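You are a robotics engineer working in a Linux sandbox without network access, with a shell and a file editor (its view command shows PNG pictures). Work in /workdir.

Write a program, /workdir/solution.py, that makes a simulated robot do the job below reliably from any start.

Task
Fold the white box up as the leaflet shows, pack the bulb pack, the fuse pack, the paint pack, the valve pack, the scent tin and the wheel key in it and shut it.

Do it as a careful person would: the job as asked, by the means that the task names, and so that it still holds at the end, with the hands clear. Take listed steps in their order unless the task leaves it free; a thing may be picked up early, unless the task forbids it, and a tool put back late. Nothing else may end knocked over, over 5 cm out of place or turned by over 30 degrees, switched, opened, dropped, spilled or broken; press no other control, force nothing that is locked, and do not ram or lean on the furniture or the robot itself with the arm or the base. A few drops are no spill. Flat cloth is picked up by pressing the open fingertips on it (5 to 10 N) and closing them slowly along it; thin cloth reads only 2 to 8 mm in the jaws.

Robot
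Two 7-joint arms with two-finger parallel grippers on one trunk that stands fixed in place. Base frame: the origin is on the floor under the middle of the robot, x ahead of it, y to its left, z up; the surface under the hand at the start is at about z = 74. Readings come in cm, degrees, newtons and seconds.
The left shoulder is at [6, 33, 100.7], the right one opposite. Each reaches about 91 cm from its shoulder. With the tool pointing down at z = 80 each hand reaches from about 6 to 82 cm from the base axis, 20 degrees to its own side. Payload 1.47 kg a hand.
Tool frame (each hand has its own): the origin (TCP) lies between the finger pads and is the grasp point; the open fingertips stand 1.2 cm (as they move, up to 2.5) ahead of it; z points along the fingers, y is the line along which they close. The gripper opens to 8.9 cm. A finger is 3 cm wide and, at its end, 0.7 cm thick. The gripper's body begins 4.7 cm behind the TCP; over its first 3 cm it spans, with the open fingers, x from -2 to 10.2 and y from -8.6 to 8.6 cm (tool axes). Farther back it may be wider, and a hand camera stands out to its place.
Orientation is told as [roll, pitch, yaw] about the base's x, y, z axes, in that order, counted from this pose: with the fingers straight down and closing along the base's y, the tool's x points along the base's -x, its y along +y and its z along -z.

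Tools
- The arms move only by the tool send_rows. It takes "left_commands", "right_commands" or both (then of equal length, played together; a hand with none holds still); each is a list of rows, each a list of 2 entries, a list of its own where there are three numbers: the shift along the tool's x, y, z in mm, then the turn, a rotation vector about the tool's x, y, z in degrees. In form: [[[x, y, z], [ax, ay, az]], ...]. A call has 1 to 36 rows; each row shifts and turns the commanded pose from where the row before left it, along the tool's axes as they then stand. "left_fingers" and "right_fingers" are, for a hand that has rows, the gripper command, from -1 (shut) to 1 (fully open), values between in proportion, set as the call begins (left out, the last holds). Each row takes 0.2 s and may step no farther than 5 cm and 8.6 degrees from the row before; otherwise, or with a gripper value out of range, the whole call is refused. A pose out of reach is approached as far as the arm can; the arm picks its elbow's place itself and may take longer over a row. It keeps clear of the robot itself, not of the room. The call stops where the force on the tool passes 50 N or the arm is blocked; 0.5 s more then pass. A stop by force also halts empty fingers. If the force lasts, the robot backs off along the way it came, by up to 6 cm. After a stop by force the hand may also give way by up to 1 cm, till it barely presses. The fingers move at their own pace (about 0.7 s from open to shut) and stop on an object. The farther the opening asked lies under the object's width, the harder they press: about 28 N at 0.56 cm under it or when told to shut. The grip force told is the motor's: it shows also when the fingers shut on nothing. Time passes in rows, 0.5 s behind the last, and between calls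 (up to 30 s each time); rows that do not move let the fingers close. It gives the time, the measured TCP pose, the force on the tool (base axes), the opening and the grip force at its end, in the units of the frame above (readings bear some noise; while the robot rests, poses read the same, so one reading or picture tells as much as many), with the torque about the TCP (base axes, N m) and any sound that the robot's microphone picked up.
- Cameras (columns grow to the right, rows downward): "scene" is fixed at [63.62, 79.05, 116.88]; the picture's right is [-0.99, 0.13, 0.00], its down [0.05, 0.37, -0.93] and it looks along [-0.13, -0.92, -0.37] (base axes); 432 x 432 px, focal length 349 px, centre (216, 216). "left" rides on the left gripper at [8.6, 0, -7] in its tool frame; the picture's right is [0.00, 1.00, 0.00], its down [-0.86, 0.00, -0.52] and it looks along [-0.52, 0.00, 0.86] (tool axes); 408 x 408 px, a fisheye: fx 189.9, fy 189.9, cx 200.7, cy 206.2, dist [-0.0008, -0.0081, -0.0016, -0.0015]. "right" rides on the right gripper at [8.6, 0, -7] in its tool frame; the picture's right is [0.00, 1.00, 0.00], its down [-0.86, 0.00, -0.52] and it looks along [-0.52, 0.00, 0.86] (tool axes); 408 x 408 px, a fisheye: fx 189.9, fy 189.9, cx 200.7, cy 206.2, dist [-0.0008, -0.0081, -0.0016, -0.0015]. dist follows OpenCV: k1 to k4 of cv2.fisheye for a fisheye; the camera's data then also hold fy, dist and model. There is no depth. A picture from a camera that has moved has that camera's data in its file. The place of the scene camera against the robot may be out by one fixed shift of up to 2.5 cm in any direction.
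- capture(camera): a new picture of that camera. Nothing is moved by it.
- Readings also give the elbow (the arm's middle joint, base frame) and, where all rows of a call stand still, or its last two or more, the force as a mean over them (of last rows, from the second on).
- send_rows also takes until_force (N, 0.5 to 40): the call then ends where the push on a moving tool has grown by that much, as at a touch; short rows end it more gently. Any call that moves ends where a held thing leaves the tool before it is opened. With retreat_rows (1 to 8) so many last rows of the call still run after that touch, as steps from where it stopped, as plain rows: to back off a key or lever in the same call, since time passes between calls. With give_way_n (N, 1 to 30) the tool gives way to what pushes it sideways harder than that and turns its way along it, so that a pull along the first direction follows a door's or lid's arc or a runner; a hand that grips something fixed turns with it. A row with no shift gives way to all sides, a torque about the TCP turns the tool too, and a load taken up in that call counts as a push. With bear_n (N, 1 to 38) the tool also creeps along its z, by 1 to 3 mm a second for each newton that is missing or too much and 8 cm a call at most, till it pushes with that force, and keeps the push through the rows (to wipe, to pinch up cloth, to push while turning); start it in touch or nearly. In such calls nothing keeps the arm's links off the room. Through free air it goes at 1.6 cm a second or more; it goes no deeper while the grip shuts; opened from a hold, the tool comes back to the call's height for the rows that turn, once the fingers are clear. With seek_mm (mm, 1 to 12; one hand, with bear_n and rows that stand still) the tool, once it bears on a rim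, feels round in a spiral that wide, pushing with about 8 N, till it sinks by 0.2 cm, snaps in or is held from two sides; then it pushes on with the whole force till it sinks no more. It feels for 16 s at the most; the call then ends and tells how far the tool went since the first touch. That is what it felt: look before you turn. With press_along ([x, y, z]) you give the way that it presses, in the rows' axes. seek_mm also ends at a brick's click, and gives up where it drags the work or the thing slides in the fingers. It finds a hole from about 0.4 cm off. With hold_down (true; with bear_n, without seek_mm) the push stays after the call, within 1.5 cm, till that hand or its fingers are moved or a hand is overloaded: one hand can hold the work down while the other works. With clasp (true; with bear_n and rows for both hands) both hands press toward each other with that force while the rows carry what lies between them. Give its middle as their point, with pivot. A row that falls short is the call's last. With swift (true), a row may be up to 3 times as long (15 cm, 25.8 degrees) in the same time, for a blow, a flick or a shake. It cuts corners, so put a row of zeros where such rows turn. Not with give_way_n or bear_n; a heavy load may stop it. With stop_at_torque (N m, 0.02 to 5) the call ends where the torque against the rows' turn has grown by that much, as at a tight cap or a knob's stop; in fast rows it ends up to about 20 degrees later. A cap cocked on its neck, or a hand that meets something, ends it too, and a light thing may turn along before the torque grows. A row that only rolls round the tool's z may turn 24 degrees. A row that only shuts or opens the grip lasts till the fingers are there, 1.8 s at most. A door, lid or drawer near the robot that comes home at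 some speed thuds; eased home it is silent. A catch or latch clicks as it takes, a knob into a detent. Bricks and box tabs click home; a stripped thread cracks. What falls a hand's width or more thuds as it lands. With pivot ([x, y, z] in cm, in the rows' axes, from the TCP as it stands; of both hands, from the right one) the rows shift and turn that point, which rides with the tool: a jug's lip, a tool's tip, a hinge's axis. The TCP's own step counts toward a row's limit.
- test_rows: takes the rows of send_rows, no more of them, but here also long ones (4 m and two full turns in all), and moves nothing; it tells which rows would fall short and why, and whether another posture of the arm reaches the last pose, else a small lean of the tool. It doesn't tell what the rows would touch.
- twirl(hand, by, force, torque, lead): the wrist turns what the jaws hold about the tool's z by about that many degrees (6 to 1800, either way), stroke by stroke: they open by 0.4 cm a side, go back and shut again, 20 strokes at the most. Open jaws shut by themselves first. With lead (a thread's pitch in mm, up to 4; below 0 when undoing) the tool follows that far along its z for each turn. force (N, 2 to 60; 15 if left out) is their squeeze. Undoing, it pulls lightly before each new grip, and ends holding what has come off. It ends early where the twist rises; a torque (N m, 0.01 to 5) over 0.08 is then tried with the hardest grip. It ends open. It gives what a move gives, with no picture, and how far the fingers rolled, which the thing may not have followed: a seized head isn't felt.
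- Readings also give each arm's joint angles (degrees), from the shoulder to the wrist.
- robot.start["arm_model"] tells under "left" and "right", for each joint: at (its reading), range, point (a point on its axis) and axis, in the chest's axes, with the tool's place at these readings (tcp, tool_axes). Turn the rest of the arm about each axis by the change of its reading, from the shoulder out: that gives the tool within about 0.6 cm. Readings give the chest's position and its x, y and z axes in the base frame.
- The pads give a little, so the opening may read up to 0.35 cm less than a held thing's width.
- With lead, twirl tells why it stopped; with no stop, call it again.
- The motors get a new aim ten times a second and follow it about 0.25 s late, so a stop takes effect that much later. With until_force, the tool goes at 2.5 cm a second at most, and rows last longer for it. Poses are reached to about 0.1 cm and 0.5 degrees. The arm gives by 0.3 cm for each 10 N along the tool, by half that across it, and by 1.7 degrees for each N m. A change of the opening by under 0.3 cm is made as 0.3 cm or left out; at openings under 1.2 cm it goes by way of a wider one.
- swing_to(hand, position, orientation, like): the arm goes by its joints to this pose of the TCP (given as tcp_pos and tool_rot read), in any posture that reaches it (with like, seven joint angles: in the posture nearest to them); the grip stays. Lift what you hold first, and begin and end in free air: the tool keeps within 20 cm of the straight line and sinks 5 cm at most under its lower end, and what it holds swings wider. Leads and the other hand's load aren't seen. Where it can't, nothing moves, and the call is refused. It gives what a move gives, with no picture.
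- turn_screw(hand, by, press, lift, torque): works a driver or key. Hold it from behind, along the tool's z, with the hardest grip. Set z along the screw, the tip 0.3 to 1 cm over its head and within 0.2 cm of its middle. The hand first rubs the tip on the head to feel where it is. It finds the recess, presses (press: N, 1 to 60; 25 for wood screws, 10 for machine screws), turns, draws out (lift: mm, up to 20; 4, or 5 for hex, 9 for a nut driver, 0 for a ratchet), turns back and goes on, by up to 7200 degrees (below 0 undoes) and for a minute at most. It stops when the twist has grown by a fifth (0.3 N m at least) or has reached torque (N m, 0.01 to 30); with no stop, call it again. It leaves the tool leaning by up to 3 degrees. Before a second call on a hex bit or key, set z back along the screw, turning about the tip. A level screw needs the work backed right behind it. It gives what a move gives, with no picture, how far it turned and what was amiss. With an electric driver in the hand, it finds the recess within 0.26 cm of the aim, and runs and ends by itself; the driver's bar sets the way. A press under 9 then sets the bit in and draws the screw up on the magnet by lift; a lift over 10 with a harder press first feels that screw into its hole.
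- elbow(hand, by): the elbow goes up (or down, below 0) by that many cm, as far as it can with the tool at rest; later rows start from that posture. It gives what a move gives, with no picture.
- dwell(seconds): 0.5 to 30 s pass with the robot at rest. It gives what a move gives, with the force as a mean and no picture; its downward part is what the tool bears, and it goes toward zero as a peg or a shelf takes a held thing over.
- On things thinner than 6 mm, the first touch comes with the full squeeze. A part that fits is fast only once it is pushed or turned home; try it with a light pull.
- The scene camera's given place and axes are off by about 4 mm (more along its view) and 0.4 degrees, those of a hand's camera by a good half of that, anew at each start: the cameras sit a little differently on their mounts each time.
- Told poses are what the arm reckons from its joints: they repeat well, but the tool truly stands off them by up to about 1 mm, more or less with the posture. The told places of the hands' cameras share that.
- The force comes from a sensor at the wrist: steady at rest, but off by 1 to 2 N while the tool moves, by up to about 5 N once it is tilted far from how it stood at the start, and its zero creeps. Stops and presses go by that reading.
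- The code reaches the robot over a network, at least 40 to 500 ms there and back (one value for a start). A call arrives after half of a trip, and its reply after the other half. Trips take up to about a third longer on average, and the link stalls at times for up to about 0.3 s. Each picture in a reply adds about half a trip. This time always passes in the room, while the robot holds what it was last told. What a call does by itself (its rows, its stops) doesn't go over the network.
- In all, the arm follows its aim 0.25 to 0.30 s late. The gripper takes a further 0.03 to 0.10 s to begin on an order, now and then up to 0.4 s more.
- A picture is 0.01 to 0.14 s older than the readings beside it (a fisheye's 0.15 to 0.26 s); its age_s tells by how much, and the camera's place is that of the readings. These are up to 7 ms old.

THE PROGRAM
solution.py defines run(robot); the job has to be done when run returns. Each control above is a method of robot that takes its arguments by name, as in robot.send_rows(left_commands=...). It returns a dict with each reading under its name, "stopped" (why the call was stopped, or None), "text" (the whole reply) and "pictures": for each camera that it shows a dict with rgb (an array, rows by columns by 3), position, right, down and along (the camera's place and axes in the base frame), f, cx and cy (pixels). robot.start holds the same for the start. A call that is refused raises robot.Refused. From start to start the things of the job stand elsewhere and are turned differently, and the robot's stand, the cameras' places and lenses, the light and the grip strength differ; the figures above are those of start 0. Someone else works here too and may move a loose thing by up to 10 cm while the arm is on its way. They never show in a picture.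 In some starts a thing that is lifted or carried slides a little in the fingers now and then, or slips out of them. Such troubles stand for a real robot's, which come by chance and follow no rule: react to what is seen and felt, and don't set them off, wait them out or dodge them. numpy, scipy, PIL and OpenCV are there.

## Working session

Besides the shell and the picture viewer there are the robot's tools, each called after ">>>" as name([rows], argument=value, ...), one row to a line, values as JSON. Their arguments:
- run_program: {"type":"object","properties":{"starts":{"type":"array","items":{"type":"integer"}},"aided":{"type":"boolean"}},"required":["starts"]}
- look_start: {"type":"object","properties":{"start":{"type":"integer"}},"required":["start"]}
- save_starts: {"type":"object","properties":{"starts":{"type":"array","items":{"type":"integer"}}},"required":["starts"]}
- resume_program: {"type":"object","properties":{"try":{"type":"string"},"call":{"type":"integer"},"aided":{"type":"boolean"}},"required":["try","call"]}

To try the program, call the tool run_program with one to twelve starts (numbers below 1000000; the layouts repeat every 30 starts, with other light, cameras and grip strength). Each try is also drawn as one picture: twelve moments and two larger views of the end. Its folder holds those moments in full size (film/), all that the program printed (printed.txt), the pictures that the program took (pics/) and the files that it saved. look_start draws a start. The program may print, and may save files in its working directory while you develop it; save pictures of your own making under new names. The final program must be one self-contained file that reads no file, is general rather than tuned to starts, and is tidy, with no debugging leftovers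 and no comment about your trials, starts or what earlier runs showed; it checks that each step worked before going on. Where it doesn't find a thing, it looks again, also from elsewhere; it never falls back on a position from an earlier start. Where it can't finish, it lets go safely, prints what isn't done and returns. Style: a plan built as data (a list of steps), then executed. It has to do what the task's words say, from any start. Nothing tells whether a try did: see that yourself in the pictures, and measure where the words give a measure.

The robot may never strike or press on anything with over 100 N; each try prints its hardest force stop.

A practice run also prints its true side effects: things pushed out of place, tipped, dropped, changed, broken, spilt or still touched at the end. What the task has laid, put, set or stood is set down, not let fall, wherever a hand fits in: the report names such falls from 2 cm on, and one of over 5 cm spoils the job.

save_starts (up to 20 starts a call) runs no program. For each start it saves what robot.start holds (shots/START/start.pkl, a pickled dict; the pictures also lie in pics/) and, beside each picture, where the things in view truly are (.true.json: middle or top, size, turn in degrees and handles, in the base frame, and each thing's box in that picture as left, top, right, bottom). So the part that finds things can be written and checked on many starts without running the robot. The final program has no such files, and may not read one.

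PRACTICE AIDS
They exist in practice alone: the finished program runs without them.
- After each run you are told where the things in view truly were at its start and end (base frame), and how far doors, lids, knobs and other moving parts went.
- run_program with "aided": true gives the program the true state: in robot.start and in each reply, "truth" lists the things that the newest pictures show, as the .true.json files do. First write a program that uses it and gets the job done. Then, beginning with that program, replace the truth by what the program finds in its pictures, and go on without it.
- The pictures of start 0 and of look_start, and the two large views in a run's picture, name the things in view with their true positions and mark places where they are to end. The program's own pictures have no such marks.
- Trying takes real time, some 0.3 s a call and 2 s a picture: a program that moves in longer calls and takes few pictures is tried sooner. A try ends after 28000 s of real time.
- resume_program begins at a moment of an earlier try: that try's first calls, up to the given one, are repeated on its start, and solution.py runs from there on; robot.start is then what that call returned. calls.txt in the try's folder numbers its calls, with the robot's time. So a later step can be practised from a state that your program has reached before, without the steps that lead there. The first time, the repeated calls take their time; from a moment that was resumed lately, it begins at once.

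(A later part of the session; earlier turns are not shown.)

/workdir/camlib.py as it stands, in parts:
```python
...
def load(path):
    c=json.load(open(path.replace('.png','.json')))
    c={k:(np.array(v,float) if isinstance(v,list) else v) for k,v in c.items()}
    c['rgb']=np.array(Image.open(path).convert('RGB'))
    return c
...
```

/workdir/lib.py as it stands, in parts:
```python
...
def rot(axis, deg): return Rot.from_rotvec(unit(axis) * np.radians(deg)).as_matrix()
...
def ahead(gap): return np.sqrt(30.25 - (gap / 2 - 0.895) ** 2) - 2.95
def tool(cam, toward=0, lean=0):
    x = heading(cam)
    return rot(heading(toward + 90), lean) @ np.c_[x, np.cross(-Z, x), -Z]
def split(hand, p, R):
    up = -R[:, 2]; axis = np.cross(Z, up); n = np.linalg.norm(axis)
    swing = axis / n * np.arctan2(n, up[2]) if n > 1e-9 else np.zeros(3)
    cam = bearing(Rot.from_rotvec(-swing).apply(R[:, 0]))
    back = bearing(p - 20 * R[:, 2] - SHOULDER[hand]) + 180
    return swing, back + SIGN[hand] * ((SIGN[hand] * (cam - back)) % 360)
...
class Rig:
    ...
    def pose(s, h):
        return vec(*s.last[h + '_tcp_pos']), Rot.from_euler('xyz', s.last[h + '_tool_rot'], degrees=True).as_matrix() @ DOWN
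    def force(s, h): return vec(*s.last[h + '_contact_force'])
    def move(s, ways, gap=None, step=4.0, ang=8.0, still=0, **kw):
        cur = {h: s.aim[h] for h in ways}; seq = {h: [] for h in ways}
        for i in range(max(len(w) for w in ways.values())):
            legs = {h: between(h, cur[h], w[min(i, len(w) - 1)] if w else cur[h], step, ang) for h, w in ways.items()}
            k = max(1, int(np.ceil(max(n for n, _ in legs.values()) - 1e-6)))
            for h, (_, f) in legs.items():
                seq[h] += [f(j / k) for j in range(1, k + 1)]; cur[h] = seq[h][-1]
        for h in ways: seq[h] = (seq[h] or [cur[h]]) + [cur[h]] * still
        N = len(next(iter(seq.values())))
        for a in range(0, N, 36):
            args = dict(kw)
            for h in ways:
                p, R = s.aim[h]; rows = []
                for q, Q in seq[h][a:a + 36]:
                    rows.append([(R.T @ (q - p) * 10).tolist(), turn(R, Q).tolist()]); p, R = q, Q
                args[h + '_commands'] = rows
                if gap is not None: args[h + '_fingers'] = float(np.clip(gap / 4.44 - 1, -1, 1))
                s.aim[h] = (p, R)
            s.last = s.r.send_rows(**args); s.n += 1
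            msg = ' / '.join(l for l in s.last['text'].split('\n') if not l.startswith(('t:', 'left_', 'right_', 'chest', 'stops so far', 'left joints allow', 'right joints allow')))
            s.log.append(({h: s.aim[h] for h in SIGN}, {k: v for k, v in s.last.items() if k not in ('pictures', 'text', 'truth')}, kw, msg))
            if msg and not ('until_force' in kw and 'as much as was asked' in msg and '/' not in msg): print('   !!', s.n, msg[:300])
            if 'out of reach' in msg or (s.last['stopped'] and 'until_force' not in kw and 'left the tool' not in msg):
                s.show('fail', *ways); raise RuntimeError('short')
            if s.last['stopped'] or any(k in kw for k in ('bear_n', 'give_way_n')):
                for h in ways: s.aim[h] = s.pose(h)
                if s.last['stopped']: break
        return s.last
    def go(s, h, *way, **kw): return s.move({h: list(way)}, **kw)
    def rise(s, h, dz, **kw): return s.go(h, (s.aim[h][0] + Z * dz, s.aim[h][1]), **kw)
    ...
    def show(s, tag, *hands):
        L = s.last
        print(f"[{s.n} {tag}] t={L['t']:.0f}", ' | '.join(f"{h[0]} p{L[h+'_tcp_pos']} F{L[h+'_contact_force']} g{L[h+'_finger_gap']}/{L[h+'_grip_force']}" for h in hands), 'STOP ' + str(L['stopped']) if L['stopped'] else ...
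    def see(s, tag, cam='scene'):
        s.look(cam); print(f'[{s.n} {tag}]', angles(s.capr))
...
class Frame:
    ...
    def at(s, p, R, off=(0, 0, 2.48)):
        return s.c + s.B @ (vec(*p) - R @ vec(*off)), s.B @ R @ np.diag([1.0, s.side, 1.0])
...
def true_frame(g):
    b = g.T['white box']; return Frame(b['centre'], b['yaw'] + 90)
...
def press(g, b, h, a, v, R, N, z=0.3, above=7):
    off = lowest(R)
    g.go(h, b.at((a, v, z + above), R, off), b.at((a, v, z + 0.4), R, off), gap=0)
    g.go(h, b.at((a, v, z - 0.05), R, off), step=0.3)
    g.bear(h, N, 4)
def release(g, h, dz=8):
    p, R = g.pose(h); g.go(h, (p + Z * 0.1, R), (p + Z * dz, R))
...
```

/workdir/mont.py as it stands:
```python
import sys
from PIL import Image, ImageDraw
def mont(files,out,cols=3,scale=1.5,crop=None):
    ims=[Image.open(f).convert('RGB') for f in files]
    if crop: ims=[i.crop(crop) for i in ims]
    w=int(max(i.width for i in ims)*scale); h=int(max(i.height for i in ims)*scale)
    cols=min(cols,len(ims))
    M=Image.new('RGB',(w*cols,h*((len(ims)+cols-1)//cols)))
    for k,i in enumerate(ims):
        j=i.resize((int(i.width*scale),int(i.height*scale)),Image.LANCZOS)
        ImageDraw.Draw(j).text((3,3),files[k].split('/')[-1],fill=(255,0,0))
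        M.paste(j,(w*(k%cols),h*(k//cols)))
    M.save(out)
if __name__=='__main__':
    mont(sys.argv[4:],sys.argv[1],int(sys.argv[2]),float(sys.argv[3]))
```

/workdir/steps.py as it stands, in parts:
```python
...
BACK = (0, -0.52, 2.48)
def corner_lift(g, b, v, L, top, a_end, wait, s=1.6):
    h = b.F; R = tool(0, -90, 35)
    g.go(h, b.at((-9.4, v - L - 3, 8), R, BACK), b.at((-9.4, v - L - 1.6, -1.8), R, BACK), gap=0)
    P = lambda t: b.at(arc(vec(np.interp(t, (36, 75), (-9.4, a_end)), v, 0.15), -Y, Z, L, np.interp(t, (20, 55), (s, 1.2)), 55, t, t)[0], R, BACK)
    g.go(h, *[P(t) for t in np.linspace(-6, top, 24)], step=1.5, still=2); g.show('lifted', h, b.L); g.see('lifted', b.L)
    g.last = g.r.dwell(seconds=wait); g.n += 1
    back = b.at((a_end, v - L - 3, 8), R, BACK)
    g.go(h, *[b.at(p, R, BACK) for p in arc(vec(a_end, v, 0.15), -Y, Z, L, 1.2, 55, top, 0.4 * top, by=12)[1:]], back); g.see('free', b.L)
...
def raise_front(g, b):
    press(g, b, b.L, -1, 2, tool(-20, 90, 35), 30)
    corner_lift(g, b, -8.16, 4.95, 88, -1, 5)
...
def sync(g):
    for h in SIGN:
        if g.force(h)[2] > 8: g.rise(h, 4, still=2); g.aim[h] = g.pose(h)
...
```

```bash
cd /workdir && cat > f7.py <<'EOF'
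def main(g):
    b = true_frame(g); h = b.F
    sync(g); g.rise(b.L, 6)
    R = tool(-90, 180, 35)
    g.go(b.L, b.at((-14, 8, 14), tool(-20, 150, 30)), b.at((-14, 8, 14), R), b.at((-14, -7.85, 10), R), b.at((-5.5, -7.85, 6.2), R)); g.show('over', h, b.L)
    g.go(h, g.aim[h], gap=1.3, still=3); g.show('ease', h); g.see('', b.L)
    for z in np.arange(5.4, 2.5, -0.3):
        g.go(b.L, b.at((-5.5, -7.85, z), R), still=1); g.show('push', h, b.L); g.see('', b.L)
        if g.force(b.L)[2] > 36: break
    g.go(h, g.aim[h], gap=0, still=3); g.show('squeeze', h, b.L); g.see('', b.L)
    g.rise(b.L, 5); g.go(b.L, b.at((-14, -7.85, 14), R))
    g.go(h, g.aim[h], gap=4, still=3); g.see('open', b.L); g.see('open', b.F)
EOF
cat lib.py steps.py f7.py > solution.py
```

```text
(no output)
```

>>> resume_program(try="028_start28", call=160, aided=true)

```text
start 28: the program ran to its end; ended at 356 s after 31 calls; force stops 0; side effects: ws kit inner is still touched; picture: runs/031_start28/film.png
truly, at the start (base frame, cm): white box middle [57.4, -12.4, 74.1], turned 5.0 degrees; bulb pack middle [68.1, -48.5, 75.7], turned -125.0 degrees; white box inside top [57.4, -12.2, 74.3], turned 5.0 degrees; fuse pack middle [79.0, -26.8, 75.0], turned -150.0 degrees; paint pack middle [61.0, -44.0, 75.3], turned 77.0 degrees; valve pack middle [66.8, 36.3, 75.1], turned 30.0 degrees; scent tin middle [54.1, 28.3, 75.3], turned -149.0 degrees; wheel key middle [69.3, 25.7, 75.8], turned 4.0 degrees; white box left front ear middle [45.8, -24.2, 74.1], turned to -0.0 degrees (shut 90.0, open 0.0); white box front wall middle [58.3, -23.0, 74.1], turned to -0.0 degrees (shut 90.0, open 0.0); white box left side middle [44.8, -13.5, 74.1], turned to 0.0 degrees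 (shut 90.0, open 0.0); white box wall top middle [58.5, -25.7, 74.1], turned to -0.0 degrees (shut 90.0, open 0.0); white box inner wall middle [58.8, -28.4, 74.1], turned to -0.0 degrees (shut 90.0, open 0.0); white box left lid wing middle [44.0, 7.4, 74.1], turned to 0.0 degrees (shut 90.0, open 0.0); white box lid flap middle [54.7, 17.7, 74.1], turned to 0.0 degrees (shut 90.0, open 0.0); white box lid middle [55.5, 8.1, 74.1], turned to 0.0 degrees (shut 90.0, open 0.0)
truly, at the end (base frame, cm): white box middle [47.3, -9.6, 74.2], turned 0.0 degrees; bulb pack middle [68.1, -48.5, 75.7], turned -125.0 degrees; white box inside top [47.3, -9.5, 74.3], turned 0.0 degrees; fuse pack middle [79.0, -26.8, 75.0], turned -150.0 degrees; paint pack middle [61.0, -44.0, 75.3], turned 77.0 degrees; valve pack middle [66.8, 36.3, 75.1], turned 30.0 degrees; scent tin middle [54.1, 28.3, 75.3], turned -149.0 degrees; wheel key middle [69.3, 25.7, 75.8], turned 4.0 degrees; white box inner wall middle [47.4, -16.1, 77.5], turned to 95.9 degrees (shut 90.0, open 0.0); white box wall top middle [47.4, -17.8, 79.2], turned to 51.3 degrees (shut 90.0, open 0.0); white box front wall middle [47.4, -17.9, 76.6], turned to 87.1 degrees (shut 90.0, open 0.0); white box right front ear middle [54.7, -17.4, 76.7], turned to 89.3 degrees (shut 90.0, open 0.0); white box left front ear middle [40.1, -17.5, 76.7], turned to 89.3 degrees (shut 90.0, open 0.0); white box right side middle [57.6, -9.6, 76.6], turned to 87.9 degrees (shut 90.0, open 0.0); white box left side middle [37.1, -9.7, 76.6], turned to 87.9 degrees (shut 90.0, open 0.0); white box right back ear middle [54.8, -1.5, 76.6], turned to 83.6 degrees (shut 90.0, open 0.0)
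truly, parts that move: white box left front ear turns from 90 (shut) to 0 (open) degrees: -0 at the start, -0 to 90 on the way, 89.3 at the end; white box front wall turns from 90 (shut) to 0 (open) degrees: -0 at the start, -0 to 90.7 on the way, 87.1 at the end; white box left side turns from 90 (shut) to 0 (open) degrees: 0 at the start, 0 to 88.3 on the way, 87.9 at the end; white box wall top turns from 90 (shut) to 0 (open) degrees: -0 at the start, -0 to 71.1 on the way, 51.3 at the end; white box inner wall turns from 90 (shut) to 0 (open) degrees: -0 at the start, -0 to 123.3 on the way, 95.9 at the end; white box left lid wing turns from 90 (shut) to 0 (open) degrees: 0 at the start, 0 to 0 on the way, 0 at the end; white box lid flap turns from 90 (shut) to 0 (open) degrees: 0 at the start, 0 to 0 on the way, 0 at the end; white box lid turns from 90 (shut) to 0 (open) degrees: 0 at the start, 0 to 0 on the way, 0 at the end
8/3.4 | l p[40.24, -17.11, 81.63] F[-4.3, 1.3, 5.3] g0.0/16.6 
[6 ] box[47.3, -9.3, 74.2] y0.0 t0 IW=120 WT=50 FW=90 LFE=90 LBE=82 RFE=90 LS=88 RS=88
[7 push] t=339 r p[47.57, -16.9, 78.06] F[3.4, -1.3, -0.1] g1.48/2.8 | l p[40.23, -17.13, 81.58] F[-5.4, 3.0, 9.2] g0.0/17.2 
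[8 ] box[47.4, -9.3, 74.2] y0.0 t0 IW=119 WT=50 FW=90 LFE=90 LBE=82 RFE=90 LS=88 RS=88
[9 push] t=340 r p[47.58, -16.93, 78.06] F[3.5, -1.6, -0.1] g1.48/2.8 | l p[40.24, -17.18, 81.56] F[-5.5, 3.0, 12.7] g0.0/16.5 
[10 ] box[47.4, -9.3, 74.2] y0.0 t1 IW=119 WT=51 FW=90 LFE=90 LBE=82 RFE=90 LS=88 RS=88
[11 push] t=342 r p[47.59, -16.95, 78.06] F[3.7, -1.9, -0.1] g1.52/3.3 | l p[40.25, -17.23, 81.54] F[-6.6, 5.3, 17.7] g0.0/15.6 
[12 ] box[47.4, -9.4, 74.3] y0.0 t1 IW=118 WT=52 FW=90 LFE=90 LBE=82 RFE=90 LS=88 RS=88
[13 push] t=343 r p[47.62, -17.04, 78.04] F[3.9, -2.8, -0.2] g1.56/3.6 | l p[40.26, -17.29, 81.56] F[-7.7, 6.8, 21.9] g0.0/16.3 
[14 ] box[47.4, -9.4, 74.3] y0.0 t1 IW=116 WT=54 FW=90 LFE=90 LBE=82 RFE=90 LS=88 RS=88
[15 push] t=344 r p[47.63, -17.08, 78.04] F[4.2, -3.5, -0.1] g1.56/3.8 | l p[40.29, -17.35, 81.52] F[-7.8, 7.4, 26.2] g0.0/16.6 
[16 ] box[47.4, -9.4, 74.4] y1.0 t2 IW=113 WT=58 FW=90 LFE=90 LBE=82 RFE=90 LS=88 RS=88
[17 push] t=345 r p[47.65, -17.09, 78.04] F[4.5, -3.6, -0.2] g1.56/4.0 | l p[40.31, -17.37, 81.5] F[-7.8, 7.7, 28.7] g0.0/16.1 
[18 ] box[47.3, -9.4, 74.4] y1.0 t2 IW=112 WT=59 FW=90 LFE=90 LBE=82 RFE=90 LS=88 RS=88
[19 push] t=346 r p[47.65, -17.17, 78.04] F[4.4, -5.1, -0.1] g1.52/4.6 | l p[40.33, -17.48, 81.39] F[-9.1, 9.0, 33.1] g0.0/16.2 
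[20 ] box[47.2, -9.3, 74.6] y2.0 t3 IW=103 WT=71 FW=89 LFE=90 LBE=82 RFE=90 LS=88 RS=88
[21 push] t=348 r p[47.66, -17.17, 78.05] F[4.8, -5.0, -0.2] g1.6/4.1 | l p[40.35, -17.53, 81.39] F[-8.9, 9.1, 35.7] g0.0/15.9 
[22 ] box[47.2, -9.3, 74.6] y2.0 t3 IW=103 WT=71 FW=89 LFE=90 LBE=82 RFE=90 LS=88 RS=88
[23 push] t=350 r p[47.69, -17.21, 78.05] F[4.3, -6.2, -0.1] g1.63/6.3 | l p[40.4, -17.64, 81.41] F[-9.7, 10.4, 40.1] g0.0/16.3 
[24 ] box[47.2, -9.3, 74.7] y2.0 t4 IW=103 WT=71 FW=89 LFE=90 LBE=82 RFE=90 LS=88 RS=88
[25 squeeze] t=351 r p[47.74, -17.14, 78.05] F[5.8, -5.2, -0.2] g1.41/19.7 | l p[40.44, -17.46, 81.37] F[-9.7, 13.3, 41.5] g0.0/16.3 
[26 ] box[47.3, -9.4, 74.2] y2.0 t1 IW=103 WT=71 FW=89 LFE=90 LBE=82 RFE=90 LS=88 RS=88
[30 open] box[47.3, -9.6, 74.2] y0.0 t0 IW=96 WT=51 FW=87 LFE=89 RFE=89 RBE=84 LS=88 RS=88
[31 open] box[47.3, -9.6, 74.2] y0.0 t0 IW=96 WT=51 FW=87 LFE=89 RFE=89 RBE=84 LS=88 RS=88
```

```bash
cd /workdir && cat >> steps.py <<'EOF'
def die(g, b, vi, zi, zo, vo=-8.45, a=0, **kw):
    gap = np.hypot(vi - vo, zi - zo); lean = np.degrees(np.arctan2(zi - zo, vi - vo))
    for k in range(3):
        g.go(b.F, b.at((a, vo, zo), tool(0, -90, lean), (0, gap / 2, ahead(gap))), gap=gap if k == 0 else None, **kw)
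        if not g.last['stopped']: break
def precrease2(g, b, top=104, wait=8):
    R = tool(0, 90, 45)
    g.go(b.F, b.at((-9.4, -22, 12), tool(0, -90, 35)))
    press(g, b, b.L, 1.0, -10.8, R, 30); g.show('hold', b.L)
    corner_lift(g, b, -13.1, 5.05, top, -6, wait)
    release(g, b.L, 10)
def roll2(g, b, a=0):
    h = b.F
    die(g, b, -12.6, 7.4, 3.8, -16, a=a)
    for vi, zi, zo in ((-4.9, 7.4, 3.8), (-4.35, 6.15, 3.7), (-4.3, 5.1, 3.5), (-4.4, 4.15, 3.2), (-4.7, 3.35, 3.0), (-5.05, 2.5, 2.5), (-5.3, 1.55, 1.55), (-5.8, 1.1, 1.1)):
        die(g, b, vi, zi, zo, a=a, step=1.0, ang=4, still=1)
        g.show('roll', h); g.see('', b.L)
        if g.force(h)[2] > 22: raise RuntimeError('jam')
def said(g): print('      ', [l for l in g.last['text'].split('\n') if not l.startswith(('t:', 'left_', 'right_', 'chest'))])
EOF
sed -i "s/if msg and not ('until_force' in kw/if msg and 'left the tool' not in msg and not ('until_force' in kw/; s/'STOP ' + str(L\['stopped'\]) if/'STOP ' + str(L['stopped'])[:40] if/" lib.py
cat > f7.py <<'EOF'
def main(g):
    b = true_frame(g); h = b.F
    sync(g); g.rise(b.L, 6)
    precrease2(g, b); raise_front(g,b); roll2(g,b,3)
    release(g, b.L, 3); g.see('free', b.L)
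    p, R = g.pose(h)
    g.go(h, (p + Z * 0.1, R), gap=0, still=8); g.show('squeeze', h); g.see('', b.L)
    g.go(h, (p + Z * 0.3, R), still=8); g.show('squeeze', h); g.see('', b.L)
EOF
cat lib.py steps.py f7.py > solution.py; sed -n 99,103p runs/028_start28/calls.txt
```

```text
99 230.0 s send_rows
100 232.3 s send_rows
101 232.4 s capture
102 233.7 s send_rows
103 234.8 s send_rows
```

>>> resume_program(try="028_start28", call=101, aided=true)

```text
start 28: the program ran to its end; ended at 272 s after 21 calls; force stops 1, the hardest at 50 N; side effects: ws kit is still touched; ws kit inner is still touched; picture: runs/032_start28/film.png
truly, at the start (base frame, cm): white box middle [57.4, -12.4, 74.1], turned 5.0 degrees; bulb pack middle [68.1, -48.5, 75.7], turned -125.0 degrees; white box inside top [57.4, -12.2, 74.3], turned 5.0 degrees; fuse pack middle [79.0, -26.8, 75.0], turned -150.0 degrees; paint pack middle [61.0, -44.0, 75.3], turned 77.0 degrees; valve pack middle [66.8, 36.3, 75.1], turned 30.0 degrees; scent tin middle [54.1, 28.3, 75.3], turned -149.0 degrees; wheel key middle [69.3, 25.7, 75.8], turned 4.0 degrees; white box left front ear middle [45.8, -24.2, 74.1], turned to -0.0 degrees (shut 90.0, open 0.0); white box front wall middle [58.3, -23.0, 74.1], turned to -0.0 degrees (shut 90.0, open 0.0); white box left side middle [44.8, -13.5, 74.1], turned to 0.0 degrees (shut 90.0, open 0.0); white box wall top middle [58.5, -25.7, 74.1], turned to -0.0 degrees (shut 90.0, open 0.0); white box inner wall middle [58.8, -28.4, 74.1], turned to -0.0 degrees (shut 90.0, open 0.0); white box left lid wing middle [44.0, 7.4, 74.1], turned to 0.0 degrees (shut 90.0, open 0.0); white box lid flap middle [54.7, 17.7, 74.1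], turned to 0.0 degrees (shut 90.0, open 0.0); white box lid middle [55.5, 8.1, 74.1], turned to 0.0 degrees (shut 90.0, open 0.0)
truly, at the end (base frame, cm): white box middle [47.7, -7.6, 74.2], turned -1.0 degrees; bulb pack middle [68.1, -48.5, 75.7], turned -125.0 degrees; white box inside top [47.7, -7.5, 74.3], turned -1.0 degrees; fuse pack middle [79.0, -26.8, 75.0], turned -150.0 degrees; paint pack middle [61.0, -44.0, 75.3], turned 77.0 degrees; valve pack middle [66.8, 36.3, 75.1], turned 30.0 degrees; scent tin middle [54.1, 28.3, 75.3], turned -149.0 degrees; wheel key middle [69.3, 25.7, 75.8], turned 4.0 degrees; white box back wall middle [47.9, 2.9, 74.2], turned to 0.0 degrees (shut 90.0, open 0.0); white box inner wall middle [47.4, -23.6, 74.2], turned to -4.4 degrees (shut 90.0, open 0.0); white box right back ear middle [55.9, 0.4, 77.1], turned to 83.7 degrees (shut 90.0, open 0.0); white box left back ear middle [39.8, 0.7, 77.0], turned to 81.7 degrees (shut 90.0, open 0.0); white box left front ear middle [39.7, -16.0, 77.1], turned to 75.7 degrees (shut 90.0, open 0.0); white box right side middle [58.4, -7.8, 76.5], turned to 76.7 degrees (shut 90.0, open 0.0); white box wall top middle [47.5, -20.9, 74.2], turned to 3.9 degrees (shut 90.0, open 0.0); white box left side middle [37.0, -7.5, 76.5], turned to 78.2 degrees (shut 90.0, open 0.0)
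truly, parts that move: white box left front ear turns from 90 (shut) to 0 (open) degrees: -0 at the start, -0 to 138.5 on the way, 75.7 at the end; white box front wall turns from 90 (shut) to 0 (open) degrees: -0 at the start, -0 to 0.1 on the way, 0 at the end; white box left side turns from 90 (shut) to 0 (open) degrees: 0 at the start, 0 to 81.3 on the way, 78.2 at the end; white box wall top turns from 90 (shut) to 0 (open) degrees: -0 at the start, -0 to 88.6 on the way, 3.9 at the end; white box inner wall turns from 90 (shut) to 0 (open) degrees: -0 at the start, -4.4 to 11.2 on the way, -4.4 at the end; white box left lid wing turns from 90 (shut) to 0 (open) degrees: 0 at the start, 0 to 0 on the way, 0 at the end; white box lid flap turns from 90 (shut) to 0 (open) degrees: 0 at the start, 0 to 0 on the way, 0 at the end; white box lid turns from 90 (shut) to 0 (open) degrees: 0 at the start, 0 to 0 on the way, 0 at the end
[8 hold] t=243 l p[48.48, -18.29, 76.33] F[-0.4, 0.5, 27.4] g0.0/16.1 
[10 lifted] t=250 r p[41.56, -23.12, 79.81] F[-0.4, -2.8, 1.2] g0.0/15.9 | l p[48.51, -18.28, 76.35] F[-0.5, 0.8, 27.2] g0.0/16.2 
[11 lifted] box[47.3, -8.7, 74.2] y0.0 t0 IW=11 WT=88 FW=-0 LFE=76 RFE=76 RBE=84 LS=78 RS=77
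[14 free] box[47.3, -8.7, 74.2] y0.0 t0 IW=1 WT=51 FW=-0 LFE=76 RFE=76 RBE=84 LS=78 RS=77
   !! 20 stopped in row 5 (right hand): the force on the tool passed its limit at 50 N (the readings are from after the stop); the commanded pose is now the measured one
[20 fail] t=272 r p[38.47, -26.5, 76.45] F[-1.5, 2.8, 8.5] g0.0/16.3 STOP stopped in row 5 (right hand): the force
ERR short
[21 err] box[47.7, -7.6, 74.2] y-1.0 t0 IW=-4 WT=4 LFE=76 LBE=82 RBE=84 LS=78 RS=77 BW=0
```

```bash
cd /workdir && python - <<'EOF'
s=open('steps.py').read()
s=s.replace("g.go(h, b.at((-9.4, v - L - 3, 8), R, BACK), b.at((-9.4, v - L - 1.6, -1.8), R, BACK), gap=0)","out = 5 * (v > -10)\n    g.go(h, b.at((-9.4, v - L - 3 - out, 8), R, BACK), b.at((-9.4, v - L - 1.6 - out, -1.8), R, BACK), gap=0)")
s=s.replace("def precrease2(g, b, top=104","def precrease2(g, b, top=112")
open('steps.py','w').write(s)
EOF
cat lib.py steps.py f7.py > solution.py
```

```text
(no output)
```

>>> resume_program(try="028_start28", call=101, aided=true)

```text
start 28: the program ran to its end; ended at 310 s after 49 calls; force stops 0; side effects: ws kit front is still touched; ws kit inner is still touched; picture: runs/033_start28/film.png
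truly, at the start (base frame, cm): white box middle [57.4, -12.4, 74.1], turned 5.0 degrees; bulb pack middle [68.1, -48.5, 75.7], turned -125.0 degrees; white box inside top [57.4, -12.2, 74.3], turned 5.0 degrees; fuse pack middle [79.0, -26.8, 75.0], turned -150.0 degrees; paint pack middle [61.0, -44.0, 75.3], turned 77.0 degrees; valve pack middle [66.8, 36.3, 75.1], turned 30.0 degrees; scent tin middle [54.1, 28.3, 75.3], turned -149.0 degrees; wheel key middle [69.3, 25.7, 75.8], turned 4.0 degrees; white box left front ear middle [45.8, -24.2, 74.1], turned to -0.0 degrees (shut 90.0, open 0.0); white box front wall middle [58.3, -23.0, 74.1], turned to -0.0 degrees (shut 90.0, open 0.0); white box left side middle [44.8, -13.5, 74.1], turned to 0.0 degrees (shut 90.0, open 0.0); white box wall top middle [58.5, -25.7, 74.1], turned to -0.0 degrees (shut 90.0, open 0.0); white box inner wall middle [58.8, -28.4, 74.1], turned to -0.0 degrees (shut 90.0, open 0.0); white box left lid wing middle [44.0, 7.4, 74.1], turned to 0.0 degrees (shut 90.0, open 0.0); white box lid flap middle [54.7, 17.7, 74.1], turned to 0.0 degrees (shut 90.0, open 0.0); white box lid middle [55.5, 8.1, 74.1], turned to 0.0 degrees (shut 90.0, open 0.0)
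truly, at the end (base frame, cm): white box middle [47.3, -8.9, 74.3], turned 0.0 degrees; bulb pack middle [68.1, -48.5, 75.7], turned -125.0 degrees; white box inside top [47.3, -8.7, 74.4], turned 0.0 degrees; fuse pack middle [79.0, -26.8, 75.0], turned -150.0 degrees; paint pack middle [61.0, -44.0, 75.3], turned 77.0 degrees; valve pack middle [66.8, 36.3, 75.1], turned 30.0 degrees; scent tin middle [54.1, 28.3, 75.3], turned -149.0 degrees; wheel key middle [69.3, 25.7, 75.8], turned 4.0 degrees; white box inner wall middle [47.3, -15.8, 76.9], turned to 81.9 degrees (shut 90.0, open 0.0); white box front wall middle [47.3, -17.1, 76.8], turned to 88.6 degrees (shut 90.0, open 0.0); white box wall top middle [47.4, -16.7, 79.2], turned to 83.3 degrees (shut 90.0, open 0.0); white box right front ear middle [54.6, -16.7, 76.8], turned to 89.5 degrees (shut 90.0, open 0.0); white box right back ear middle [54.9, -0.7, 76.6], turned to 83.7 degrees (shut 90.0, open 0.0); white box right side middle [57.5, -8.8, 76.6], turned to 88.9 degrees (shut 90.0, open 0.0); white box back wall middle [47.3, 1.7, 74.2], turned to 0.5 degrees (shut 90.0, open 0.0); white box left back ear middle [39.8, -0.6, 76.7], turned to 81.8 degrees (shut 90.0, open 0.0)
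truly, parts that move: white box left front ear turns from 90 (shut) to 0 (open) degrees: -0 at the start, -0 to 91.8 on the way, 89.5 at the end; white box front wall turns from 90 (shut) to 0 (open) degrees: -0 at the start, -0 to 88.7 on the way, 88.6 at the end; white box left side turns from 90 (shut) to 0 (open) degrees: 0 at the start, 0 to 78.2 on the way, 75.6 at the end; white box wall top turns from 90 (shut) to 0 (open) degrees: -0 at the start, -0 to 97.8 on the way, 83.3 at the end; white box inner wall turns from 90 (shut) to 0 (open) degrees: -0 at the start, -0 to 81.9 on the way, 81.9 at the end; white box left lid wing turns from 90 (shut) to 0 (open) degrees: 0 at the start, 0 to 0 on the way, 0 at the end; white box lid flap turns from 90 (shut) to 0 (open) degrees: 0 at the start, 0 to 0 on the way, 0 at the end; white box lid turns from 90 (shut) to 0 (open) degrees: 0 at the start, 0 to 0 on the way, 0 at the end
[8 hold] t=243 l p[48.42, -18.41, 76.33] F[-1.0, 1.1, 28.6] g0.0/15.9 
[10 lifted] t=251 r p[41.55, -22.62, 79.66] F[-0.7, -3.3, 2.4] g0.0/15.9 | l p[48.43, -18.36, 76.33] F[-1.2, 1.3, 28.8] g0.0/16.4 
[11 lifted] box[47.4, -8.7, 74.2] y0.0 t0 IW=11 WT=94 FW=-0 LFE=76 RFE=76 RBE=84 LS=78 RS=77
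[14 free] box[47.4, -8.7, 74.2] y0.0 t0 IW=1 WT=55 FW=-0 LFE=76 RFE=76 RBE=84 LS=78 RS=77
[21 lifted] t=278 r p[46.54, -19.25, 79.55] F[-1.6, -3.9, -0.3] g0.0/16.0 | l p[47.71, -6.23, 76.6] F[-0.3, 0.8, 25.7] g0.0/16.3 
[22 lifted] box[47.4, -8.4, 74.1] y-1.0 t0 IW=1 WT=53 FW=83 LFE=92 LBE=82 RFE=92 RBE=84 BW=0
[25 free] box[47.4, -8.4, 74.1] y0.0 t0 IW=1 WT=53 FW=45 LBE=82 RBE=84 LS=76 RS=75 BW=0
[27 roll] t=291 r p[50.49, -17.33, 81.22] F[0.0, -2.0, 0.6] g4.98/0.5 
[28 ] box[47.4, -8.4, 74.1] y0.0 t0 IW=2 WT=65 FW=79 LBE=82 RFE=93 RBE=84 RS=75 BW=0
[29 roll] t=293 r p[50.55, -16.52, 81.05] F[-0.4, -0.9, 2.6] g4.79/0.1 
[30 ] box[47.4, -8.4, 74.1] y0.0 t0 IW=5 WT=74 FW=83 LBE=82 RFE=101 RBE=84 RS=81 BW=0
[31 roll] t=294 r p[50.53, -16.1, 80.72] F[-0.5, -0.1, 4.1] g4.48/0.9 
[32 ] box[47.4, -8.4, 74.1] y0.0 t0 IW=8 WT=85 FW=82 LBE=82 RFE=100 RBE=84 RS=87 BW=0
[33 roll] t=296 r p[50.55, -15.8, 80.31] F[-1.7, -0.8, 7.0] g4.26/1.4 
[34 ] box[47.4, -8.4, 74.1] y0.0 t0 IW=12 WT=94 FW=82 LBE=82 RFE=95 RBE=84 RS=91 BW=0
[35 roll] t=297 r p[50.58, -15.53, 80.02] F[-1.8, 1.2, 8.1] g3.88/2.0 
[36 ] box[47.4, -8.4, 74.1] y0.0 t0 IW=30 WT=87 FW=84 LBE=82 RFE=93 RBE=84 RS=91 BW=0
[38 roll] t=300 r p[50.61, -15.64, 79.11] F[0.5, 2.9, 4.1] g3.46/2.0 
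[39 ] box[47.4, -8.5, 74.1] y-1.0 t0 IW=47 WT=89 FW=87 LBE=82 RFE=90 RBE=84 RS=91 BW=0
[40 roll] t=302 r p[50.56, -15.76, 78.12] F[0.5, 2.2, 4.0] g3.23/1.2 
[41 ] box[47.4, -8.6, 74.1] y-1.0 t0 IW=51 WT=98 FW=88 LBE=82 RFE=90 RBE=84 RS=91 BW=0
[42 roll] t=303 r p[50.57, -15.95, 77.73] F[0.1, 2.5, 3.8] g2.74/1.4 
[43 ] box[47.4, -8.6, 74.1] y-1.0 t0 IW=59 WT=98 FW=89 LBE=82 RFE=90 RBE=84 RS=91 BW=0
[45 free] box[47.3, -9.1, 74.1] y0.0 t0 IW=57 WT=97 FW=89 LFE=90 RFE=90 RBE=84 RS=91 BW=0
[46 squeeze] t=307 r p[50.59, -16.26, 77.62] F[-0.1, -1.2, 3.0] g2.24/17.5 
[47 ] box[47.3, -9.0, 74.2] y0.0 t0 IW=70 WT=91 FW=89 LFE=90 RFE=90 RBE=84 RS=89 BW=0
[48 squeeze] t=310 r p[50.56, -16.27, 77.78] F[0.0, -0.9, 0.9] g1.98/16.1 
[49 ] box[47.3, -8.9, 74.3] y0.0 t1 IW=82 WT=83 FW=89 LFE=90 RFE=90 RBE=84 RS=89 BW=0
```

```bash
cd /workdir && cat > f7.py <<'EOF'
def main(g):
    b = true_frame(g); h = b.F
    p, R = g.pose(h)
    g.go(h, (p, R), still=15); g.show('wait', h); g.see('', b.L)
    for k in range(4):
        g.go(h, (p + Z * 0.3, R), (p, R), step=0.15, still=3); g.show('updown', h); g.see('', b.L)
    for k in range(3):
        g.go(h, (p, rot(b.B[:, 0], 3) @ R), (p, rot(b.B[:, 0], -3) @ R), (p, R), ang=1.5, still=3); g.show('rock', h); g.see('', b.L)
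    g.go(h, g.pose(h), gap=5, still=3); g.see('open', b.L)
EOF
cat lib.py steps.py f7.py > solution.py; tail -2 runs/033_start28/calls.txt
```

```text
149 309.8 s send_rows
150 309.9 s capture
```

>>> resume_program(try="033_start28", call=150, aided=true)

```text
start 28: the program ran to its end; ended at 336 s after 18 calls; force stops 0; side effects: none; picture: runs/034_start28/film.png
truly, at the start (base frame, cm): white box middle [57.4, -12.4, 74.1], turned 5.0 degrees; bulb pack middle [68.1, -48.5, 75.7], turned -125.0 degrees; white box inside top [57.4, -12.2, 74.3], turned 5.0 degrees; fuse pack middle [79.0, -26.8, 75.0], turned -150.0 degrees; paint pack middle [61.0, -44.0, 75.3], turned 77.0 degrees; valve pack middle [66.8, 36.3, 75.1], turned 30.0 degrees; scent tin middle [54.1, 28.3, 75.3], turned -149.0 degrees; wheel key middle [69.3, 25.7, 75.8], turned 4.0 degrees; white box left front ear middle [45.8, -24.2, 74.1], turned to -0.0 degrees (shut 90.0, open 0.0); white box front wall middle [58.3, -23.0, 74.1], turned to -0.0 degrees (shut 90.0, open 0.0); white box left side middle [44.8, -13.5, 74.1], turned to 0.0 degrees (shut 90.0, open 0.0); white box wall top middle [58.5, -25.7, 74.1], turned to -0.0 degrees (shut 90.0, open 0.0); white box inner wall middle [58.8, -28.4, 74.1], turned to -0.0 degrees (shut 90.0, open 0.0); white box left lid wing middle [44.0, 7.4, 74.1], turned to 0.0 degrees (shut 90.0, open 0.0); white box lid flap middle [54.7, 17.7, 74.1], turned to 0.0 degrees (shut 90.0, open 0.0); white box lid middle [55.5, 8.1, 74.1], turned to 0.0 degrees (shut 90.0, open 0.0)
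truly, at the end (base frame, cm): white box middle [47.4, -8.5, 74.2], turned 0.0 degrees; bulb pack middle [68.1, -48.5, 75.7], turned -125.0 degrees; white box inside top [47.4, -8.3, 74.3], turned 0.0 degrees; fuse pack middle [79.0, -26.8, 75.0], turned -150.0 degrees; paint pack middle [61.0, -44.0, 75.3], turned 77.0 degrees; valve pack middle [66.8, 36.3, 75.1], turned 30.0 degrees; scent tin middle [54.1, 28.3, 75.3], turned -149.0 degrees; wheel key middle [69.3, 25.7, 75.8], turned 4.0 degrees; white box inner wall middle [47.4, -15.9, 76.8], turned to 103.4 degrees (shut 90.0, open 0.0); white box wall top middle [47.4, -16.3, 79.0], turned to 75.5 degrees (shut 90.0, open 0.0); white box front wall middle [47.4, -16.6, 76.6], turned to 89.6 degrees (shut 90.0, open 0.0); white box right front ear middle [54.7, -16.3, 76.6], turned to 89.6 degrees (shut 90.0, open 0.0); white box right back ear middle [54.9, -0.3, 76.6], turned to 83.7 degrees (shut 90.0, open 0.0); white box right side middle [57.6, -8.5, 76.6], turned to 88.5 degrees (shut 90.0, open 0.0); white box back wall middle [47.4, 2.1, 74.2], turned to 0.1 degrees (shut 90.0, open 0.0); white box left back ear middle [39.8, -0.3, 76.6], turned to 81.8 degrees (shut 90.0, open 0.0)
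truly, parts that move: white box left front ear turns from 90 (shut) to 0 (open) degrees: -0 at the start, -0 to 91.8 on the way, 89.6 at the end; white box front wall turns from 90 (shut) to 0 (open) degrees: -0 at the start, -0 to 89.9 on the way, 89.6 at the end; white box left side turns from 90 (shut) to 0 (open) degrees: 0 at the start, 0 to 78.2 on the way, 75.6 at the end; white box wall top turns from 90 (shut) to 0 (open) degrees: -0 at the start, -0 to 97.8 on the way, 75.5 at the end; white box inner wall turns from 90 (shut) to 0 (open) degrees: -0 at the start, -0 to 109 on the way, 103.4 at the end; white box left lid wing turns from 90 (shut) to 0 (open) degrees: 0 at the start, 0 to 0 on the way, 0 at the end; white box lid flap turns from 90 (shut) to 0 (open) degrees: 0 at the start, 0 to 0 on the way, 0 at the end; white box lid turns from 90 (shut) to 0 (open) degrees: 0 at the start, 0 to 0 on the way, 0 at the end
[1 wait] t=314 r p[50.56, -16.27, 77.79] F[0.0, -0.9, 0.9] g1.94/15.5 
[2 ] box[47.3, -8.8, 74.3] y0.0 t1 IW=84 WT=82 FW=89 LFE=90 RFE=90 RBE=84 RS=89 BW=0
[3 updown] t=316 r p[50.55, -16.25, 77.81] F[0.4, 0.3, 0.9] g1.79/13.0 
[4 ] box[47.3, -8.8, 74.3] y0.0 t1 IW=89 WT=79 FW=89 LFE=90 RFE=90 RBE=84 RS=89 BW=1
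[5 updown] t=318 r p[50.53, -16.27, 77.81] F[0.3, -0.5, 0.5] g1.37/16.5 
[6 ] box[47.3, -8.6, 74.2] y0.0 t1 IW=102 WT=71 FW=89 LFE=90 RFE=90 RBE=84 RS=89 BW=1
[7 updown] t=320 r p[50.53, -16.29, 77.77] F[0.4, -0.2, -0.1] g1.1/11.9 
[8 ] box[47.3, -8.5, 74.2] y0.0 t1 IW=108 WT=70 FW=90 LFE=90 RFE=90 RBE=84 RS=89 BW=1
[9 updown] t=323 r p[50.57, -16.28, 77.73] F[0.1, -0.4, -0.5] g0.91/19.7 
[10 ] box[47.4, -8.4, 74.2] y0.0 t0 IW=109 WT=71 FW=90 LFE=90 RFE=90 RBE=84 RS=89 BW=0
[11 rock] t=326 r p[50.54, -16.25, 77.71] F[0.1, -0.4, -0.7] g0.91/20.3 
[12 ] box[47.3, -8.4, 74.2] y0.0 t0 IW=108 WT=72 FW=90 LFE=90 RFE=90 RBE=84 RS=88 BW=0
[13 rock] t=330 r p[50.59, -16.25, 77.73] F[0.1, -0.4, -0.7] g0.91/19.7 
[14 ] box[47.4, -8.4, 74.2] y0.0 t0 IW=107 WT=73 FW=90 LFE=90 RFE=90 RBE=84 RS=88 BW=0
[15 rock] t=334 r p[50.58, -16.28, 77.77] F[0.2, -0.3, -0.6] g0.91/20.0 
[16 ] box[47.4, -8.4, 74.3] y0.0 t0 IW=106 WT=74 FW=90 LFE=90 RFE=90 RBE=84 RS=88 BW=0
[18 open] box[47.4, -8.5, 74.2] y0.0 t0 IW=103 WT=76 FW=90 LFE=90 RFE=90 RBE=84 RS=88 BW=0
```

```bash
cd /workdir && python - <<'EOF'
import pickle
L=pickle.load(open('runs/034_start28/log.pkl','rb'))
for a,r,kw,m in L: print(r['t'], r['right_finger_gap'], [k for k in r if not k.startswith(('left_','right_'))], repr(m))
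EOF
ls runs/034_start28/pics | tail -3; python mont.py tmp/m.png 2 1.5 $(ls runs/034_start28/pics/*left.png | tail -1) $(ls runs/034_start28/film/*.png | tail -1)
```

```text
313.8 1.94 ['stopped', 't', "right joints allow a turn about the tool's z of", 'chest position', 'chest axes'] ''
316.0 1.79 ['stopped', 't', "right joints allow a turn about the tool's z of", 'chest position', 'chest axes'] ''
318.2 1.37 ['stopped', 't', "right joints allow a turn about the tool's z of", 'chest position', 'chest axes'] ''
320.5 1.1 ['stopped', 't', "right joints allow a turn about the tool's z of", 'chest position', 'chest axes'] ''
322.7 0.91 ['stopped', 't', "right joints allow a turn about the tool's z of", 'chest position', 'chest axes'] ''
326.4 0.91 ['stopped', 't', "right joints allow a turn about the tool's z of", 'chest position', 'chest axes'] ''
330.1 0.91 ['stopped', 't', "right joints allow a turn about the tool's z of", 'chest position', 'chest axes'] ''
333.7 0.91 ['stopped', 't', "right joints allow a turn about the tool's z of", 'chest position', 'chest axes'] ''
335.4 4.98 ['stopped', 't', "right joints allow a turn about the tool's z of", 'chest position', 'chest axes'] ''
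204_left.png
206_left.json
206_left.png
```

View /workdir/tmp/m.png

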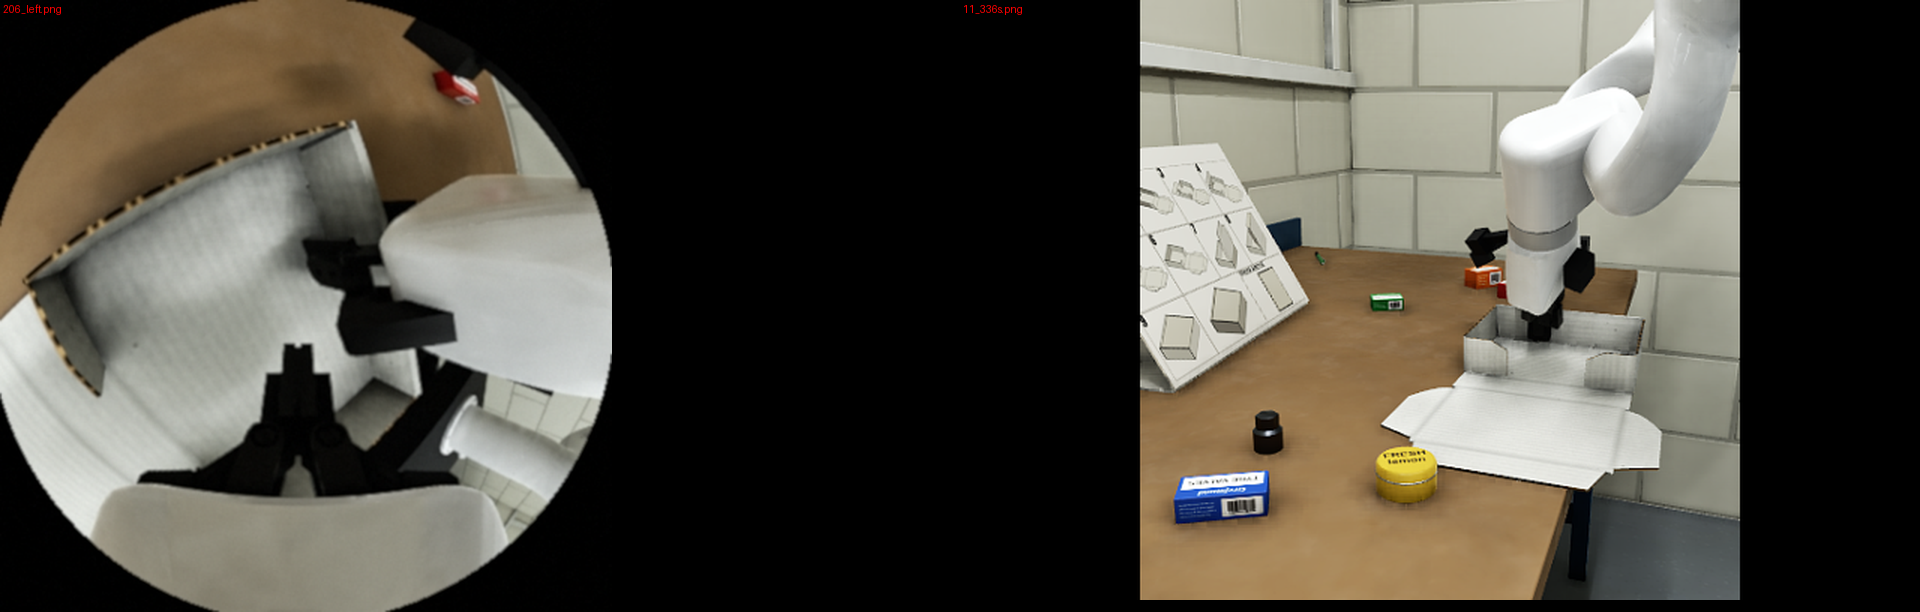

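```bash
cd /workdir && cat > f7.py <<'EOF'
def main(g):
    b = true_frame(g); h = b.F
    g.rise(h, 7)
    R = tool(0)
    g.go(h, b.at((1, -7.9, 6.2), R), gap=0, still=3)
    for z in np.arange(5.3, 2.9, -0.3):
        g.go(h, b.at((1, -7.9 + 0.15 * (5.3 - z), z), R), still=1); g.show('push', h); g.see('', b.L)
        if g.force(h)[2] > 32: break
    g.rise(h, 5); g.see('free', b.L); g.last = g.r.dwell(seconds=10); g.see('free', b.L)
EOF
cat lib.py steps.py f7.py > solution.py; tail -1 runs/034_start28/calls.txt
```

```text
168 335.5 s capture
```

>>> resume_program(try="034_start28", call=168, aided=true)

```text
start 28: the program ran to its end; ended at 359 s after 20 calls; force stops 0; side effects: none; picture: runs/035_start28/film.png
truly, at the start (base frame, cm): white box middle [57.4, -12.4, 74.1], turned 5.0 degrees; bulb pack middle [68.1, -48.5, 75.7], turned -125.0 degrees; white box inside top [57.4, -12.2, 74.3], turned 5.0 degrees; fuse pack middle [79.0, -26.8, 75.0], turned -150.0 degrees; paint pack middle [61.0, -44.0, 75.3], turned 77.0 degrees; valve pack middle [66.8, 36.3, 75.1], turned 30.0 degrees; scent tin middle [54.1, 28.3, 75.3], turned -149.0 degrees; wheel key middle [69.3, 25.7, 75.8], turned 4.0 degrees; white box left front ear middle [45.8, -24.2, 74.1], turned to -0.0 degrees (shut 90.0, open 0.0); white box front wall middle [58.3, -23.0, 74.1], turned to -0.0 degrees (shut 90.0, open 0.0); white box left side middle [44.8, -13.5, 74.1], turned to 0.0 degrees (shut 90.0, open 0.0); white box wall top middle [58.5, -25.7, 74.1], turned to -0.0 degrees (shut 90.0, open 0.0); white box inner wall middle [58.8, -28.4, 74.1], turned to -0.0 degrees (shut 90.0, open 0.0); white box left lid wing middle [44.0, 7.4,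 74.1], turned to 0.0 degrees (shut 90.0, open 0.0); white box lid flap middle [54.7, 17.7, 74.1], turned to 0.0 degrees (shut 90.0, open 0.0); white box lid middle [55.5, 8.1, 74.1], turned to 0.0 degrees (shut 90.0, open 0.0)
truly, at the end (base frame, cm): white box middle [47.5, -8.3, 74.2], turned 0.0 degrees; bulb pack middle [68.1, -48.5, 75.7], turned -125.0 degrees; white box inside top [47.5, -8.2, 74.3], turned 0.0 degrees; fuse pack middle [79.0, -26.8, 75.0], turned -150.0 degrees; paint pack middle [61.0, -44.0, 75.3], turned 77.0 degrees; valve pack middle [66.8, 36.3, 75.1], turned 30.0 degrees; scent tin middle [54.1, 28.3, 75.3], turned -149.0 degrees; wheel key middle [69.3, 25.7, 75.8], turned 4.0 degrees; white box wall top middle [47.5, -16.2, 79.0], turned to 89.6 degrees (shut 90.0, open 0.0); white box inner wall middle [47.5, -15.8, 76.6], turned to 89.6 degrees (shut 90.0, open 0.0); white box front wall middle [47.5, -16.5, 76.6], turned to 89.4 degrees (shut 90.0, open 0.0); white box right back ear middle [54.9, -0.2, 76.6], turned to 83.7 degrees (shut 90.0, open 0.0); white box right front ear middle [54.7, -16.2, 76.6], turned to 89.6 degrees (shut 90.0, open 0.0); white box right side middle [57.7, -8.3, 76.6], turned to 89.2 degrees (shut 90.0, open 0.0); white box back wall middle [47.4, 2.2, 74.2], turned to 0.0 degrees (shut 90.0, open 0.0); white box left back ear middle [39.9, -0.1, 76.6], turned to 81.7 degrees (shut 90.0, open 0.0)
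truly, parts that move: white box left front ear turns from 90 (shut) to 0 (open) degrees: -0 at the start, -0 to -0 on the way, -0 at the end; white box front wall turns from 90 (shut) to 0 (open) degrees: -0 at the start, -0 to 90.6 on the way, 89.4 at the end; white box left side turns from 90 (shut) to 0 (open) degrees: 0 at the start, 0 to 0 on the way, 0 at the end; white box wall top turns from 90 (shut) to 0 (open) degrees: -0 at the start, -0 to 89.6 on the way, 89.6 at the end; white box inner wall turns from 90 (shut) to 0 (open) degrees: -0 at the start, -0 to 109 on the way, 89.6 at the end; white box left lid wing turns from 90 (shut) to 0 (open) degrees: 0 at the start, 0 to 0 on the way, 0 at the end; white box lid flap turns from 90 (shut) to 0 (open) degrees: 0 at the start, 0 to 0 on the way, 0 at the end; white box lid turns from 90 (shut) to 0 (open) degrees: 0 at the start, 0 to 0 on the way, 0 at the end
[3 push] t=339 r p[48.39, -16.46, 81.73] F[0.2, -0.3, 0.0] g0.0/16.4 
[4 ] box[47.4, -8.5, 74.2] y0.0 t0 IW=103 WT=76 FW=90 LBE=82 RFE=90 RBE=84 RS=88 BW=0
[5 push] t=341 r p[48.5, -16.32, 81.59] F[-0.7, -0.7, 2.7] g0.0/15.7 
[6 ] box[47.4, -8.4, 74.1] y0.0 t0 IW=100 WT=79 FW=90 LBE=82 RFE=90 RBE=84 RS=89 BW=0
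   !! 7 heard: click, click
[7 push] t=342 r p[48.5, -16.3, 81.54] F[-2.1, -1.8, 9.0] g0.0/14.3 
[8 ] box[47.4, -8.4, 74.1] y0.0 t0 IW=98 WT=81 FW=90 LBE=82 RFE=90 RBE=84 RS=89 BW=0
[9 push] t=343 r p[48.57, -16.18, 81.53] F[-2.8, -2.0, 13.1] g0.0/13.7 
[10 ] box[47.5, -8.4, 74.1] y0.0 t0 IW=98 WT=82 FW=90 LBE=82 RFE=91 RBE=84 RS=89 BW=0
[11 push] t=344 r p[48.57, -16.08, 81.47] F[-6.4, -4.6, 20.6] g0.0/14.0 
[12 ] box[47.5, -8.4, 74.1] y0.0 t0 IW=95 WT=84 FW=91 LBE=82 RFE=91 RBE=84 RS=89 BW=0
[13 push] t=346 r p[48.57, -16.06, 81.43] F[-8.0, -6.3, 27.7] g0.0/14.0 
[14 ] box[47.5, -8.4, 74.1] y0.0 t0 IW=91 WT=88 FW=91 LBE=82 RFE=91 RBE=84 RS=89 BW=0
[15 push] t=347 r p[48.58, -16.09, 81.41] F[-9.9, -7.6, 33.2] g0.0/13.9 
[16 ] box[47.5, -8.4, 74.1] y0.0 t0 IW=90 WT=90 FW=91 LBE=82 RFE=91 RBE=84 RS=89 BW=0
[18 free] box[47.5, -8.3, 74.2] y0.0 t0 IW=90 WT=90 FW=89 LBE=82 RFE=90 RBE=84 RS=89 BW=0
[19 free] box[47.5, -8.3, 74.2] y0.0 t0 IW=90 WT=90 FW=89 LBE=82 RFE=90 RBE=84 RS=89 BW=0
```

```bash
cd /workdir && cat > f7.py <<'EOF'
def main(g):
    b = true_frame(g)
    g.go(b.F, b.at((0, -25, 20), tool(0)))
    for a, v in ((6, 17), (-12, 17), (-4, 30)):
        g.go(b.L, b.at((a, v, 9), tool(0, 180, 25)), still=2); g.see('look', b.L)
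EOF
cat lib.py steps.py f7.py > solution.py; tail -1 runs/035_start28/calls.txt
```

```text
188 359.0 s capture
```

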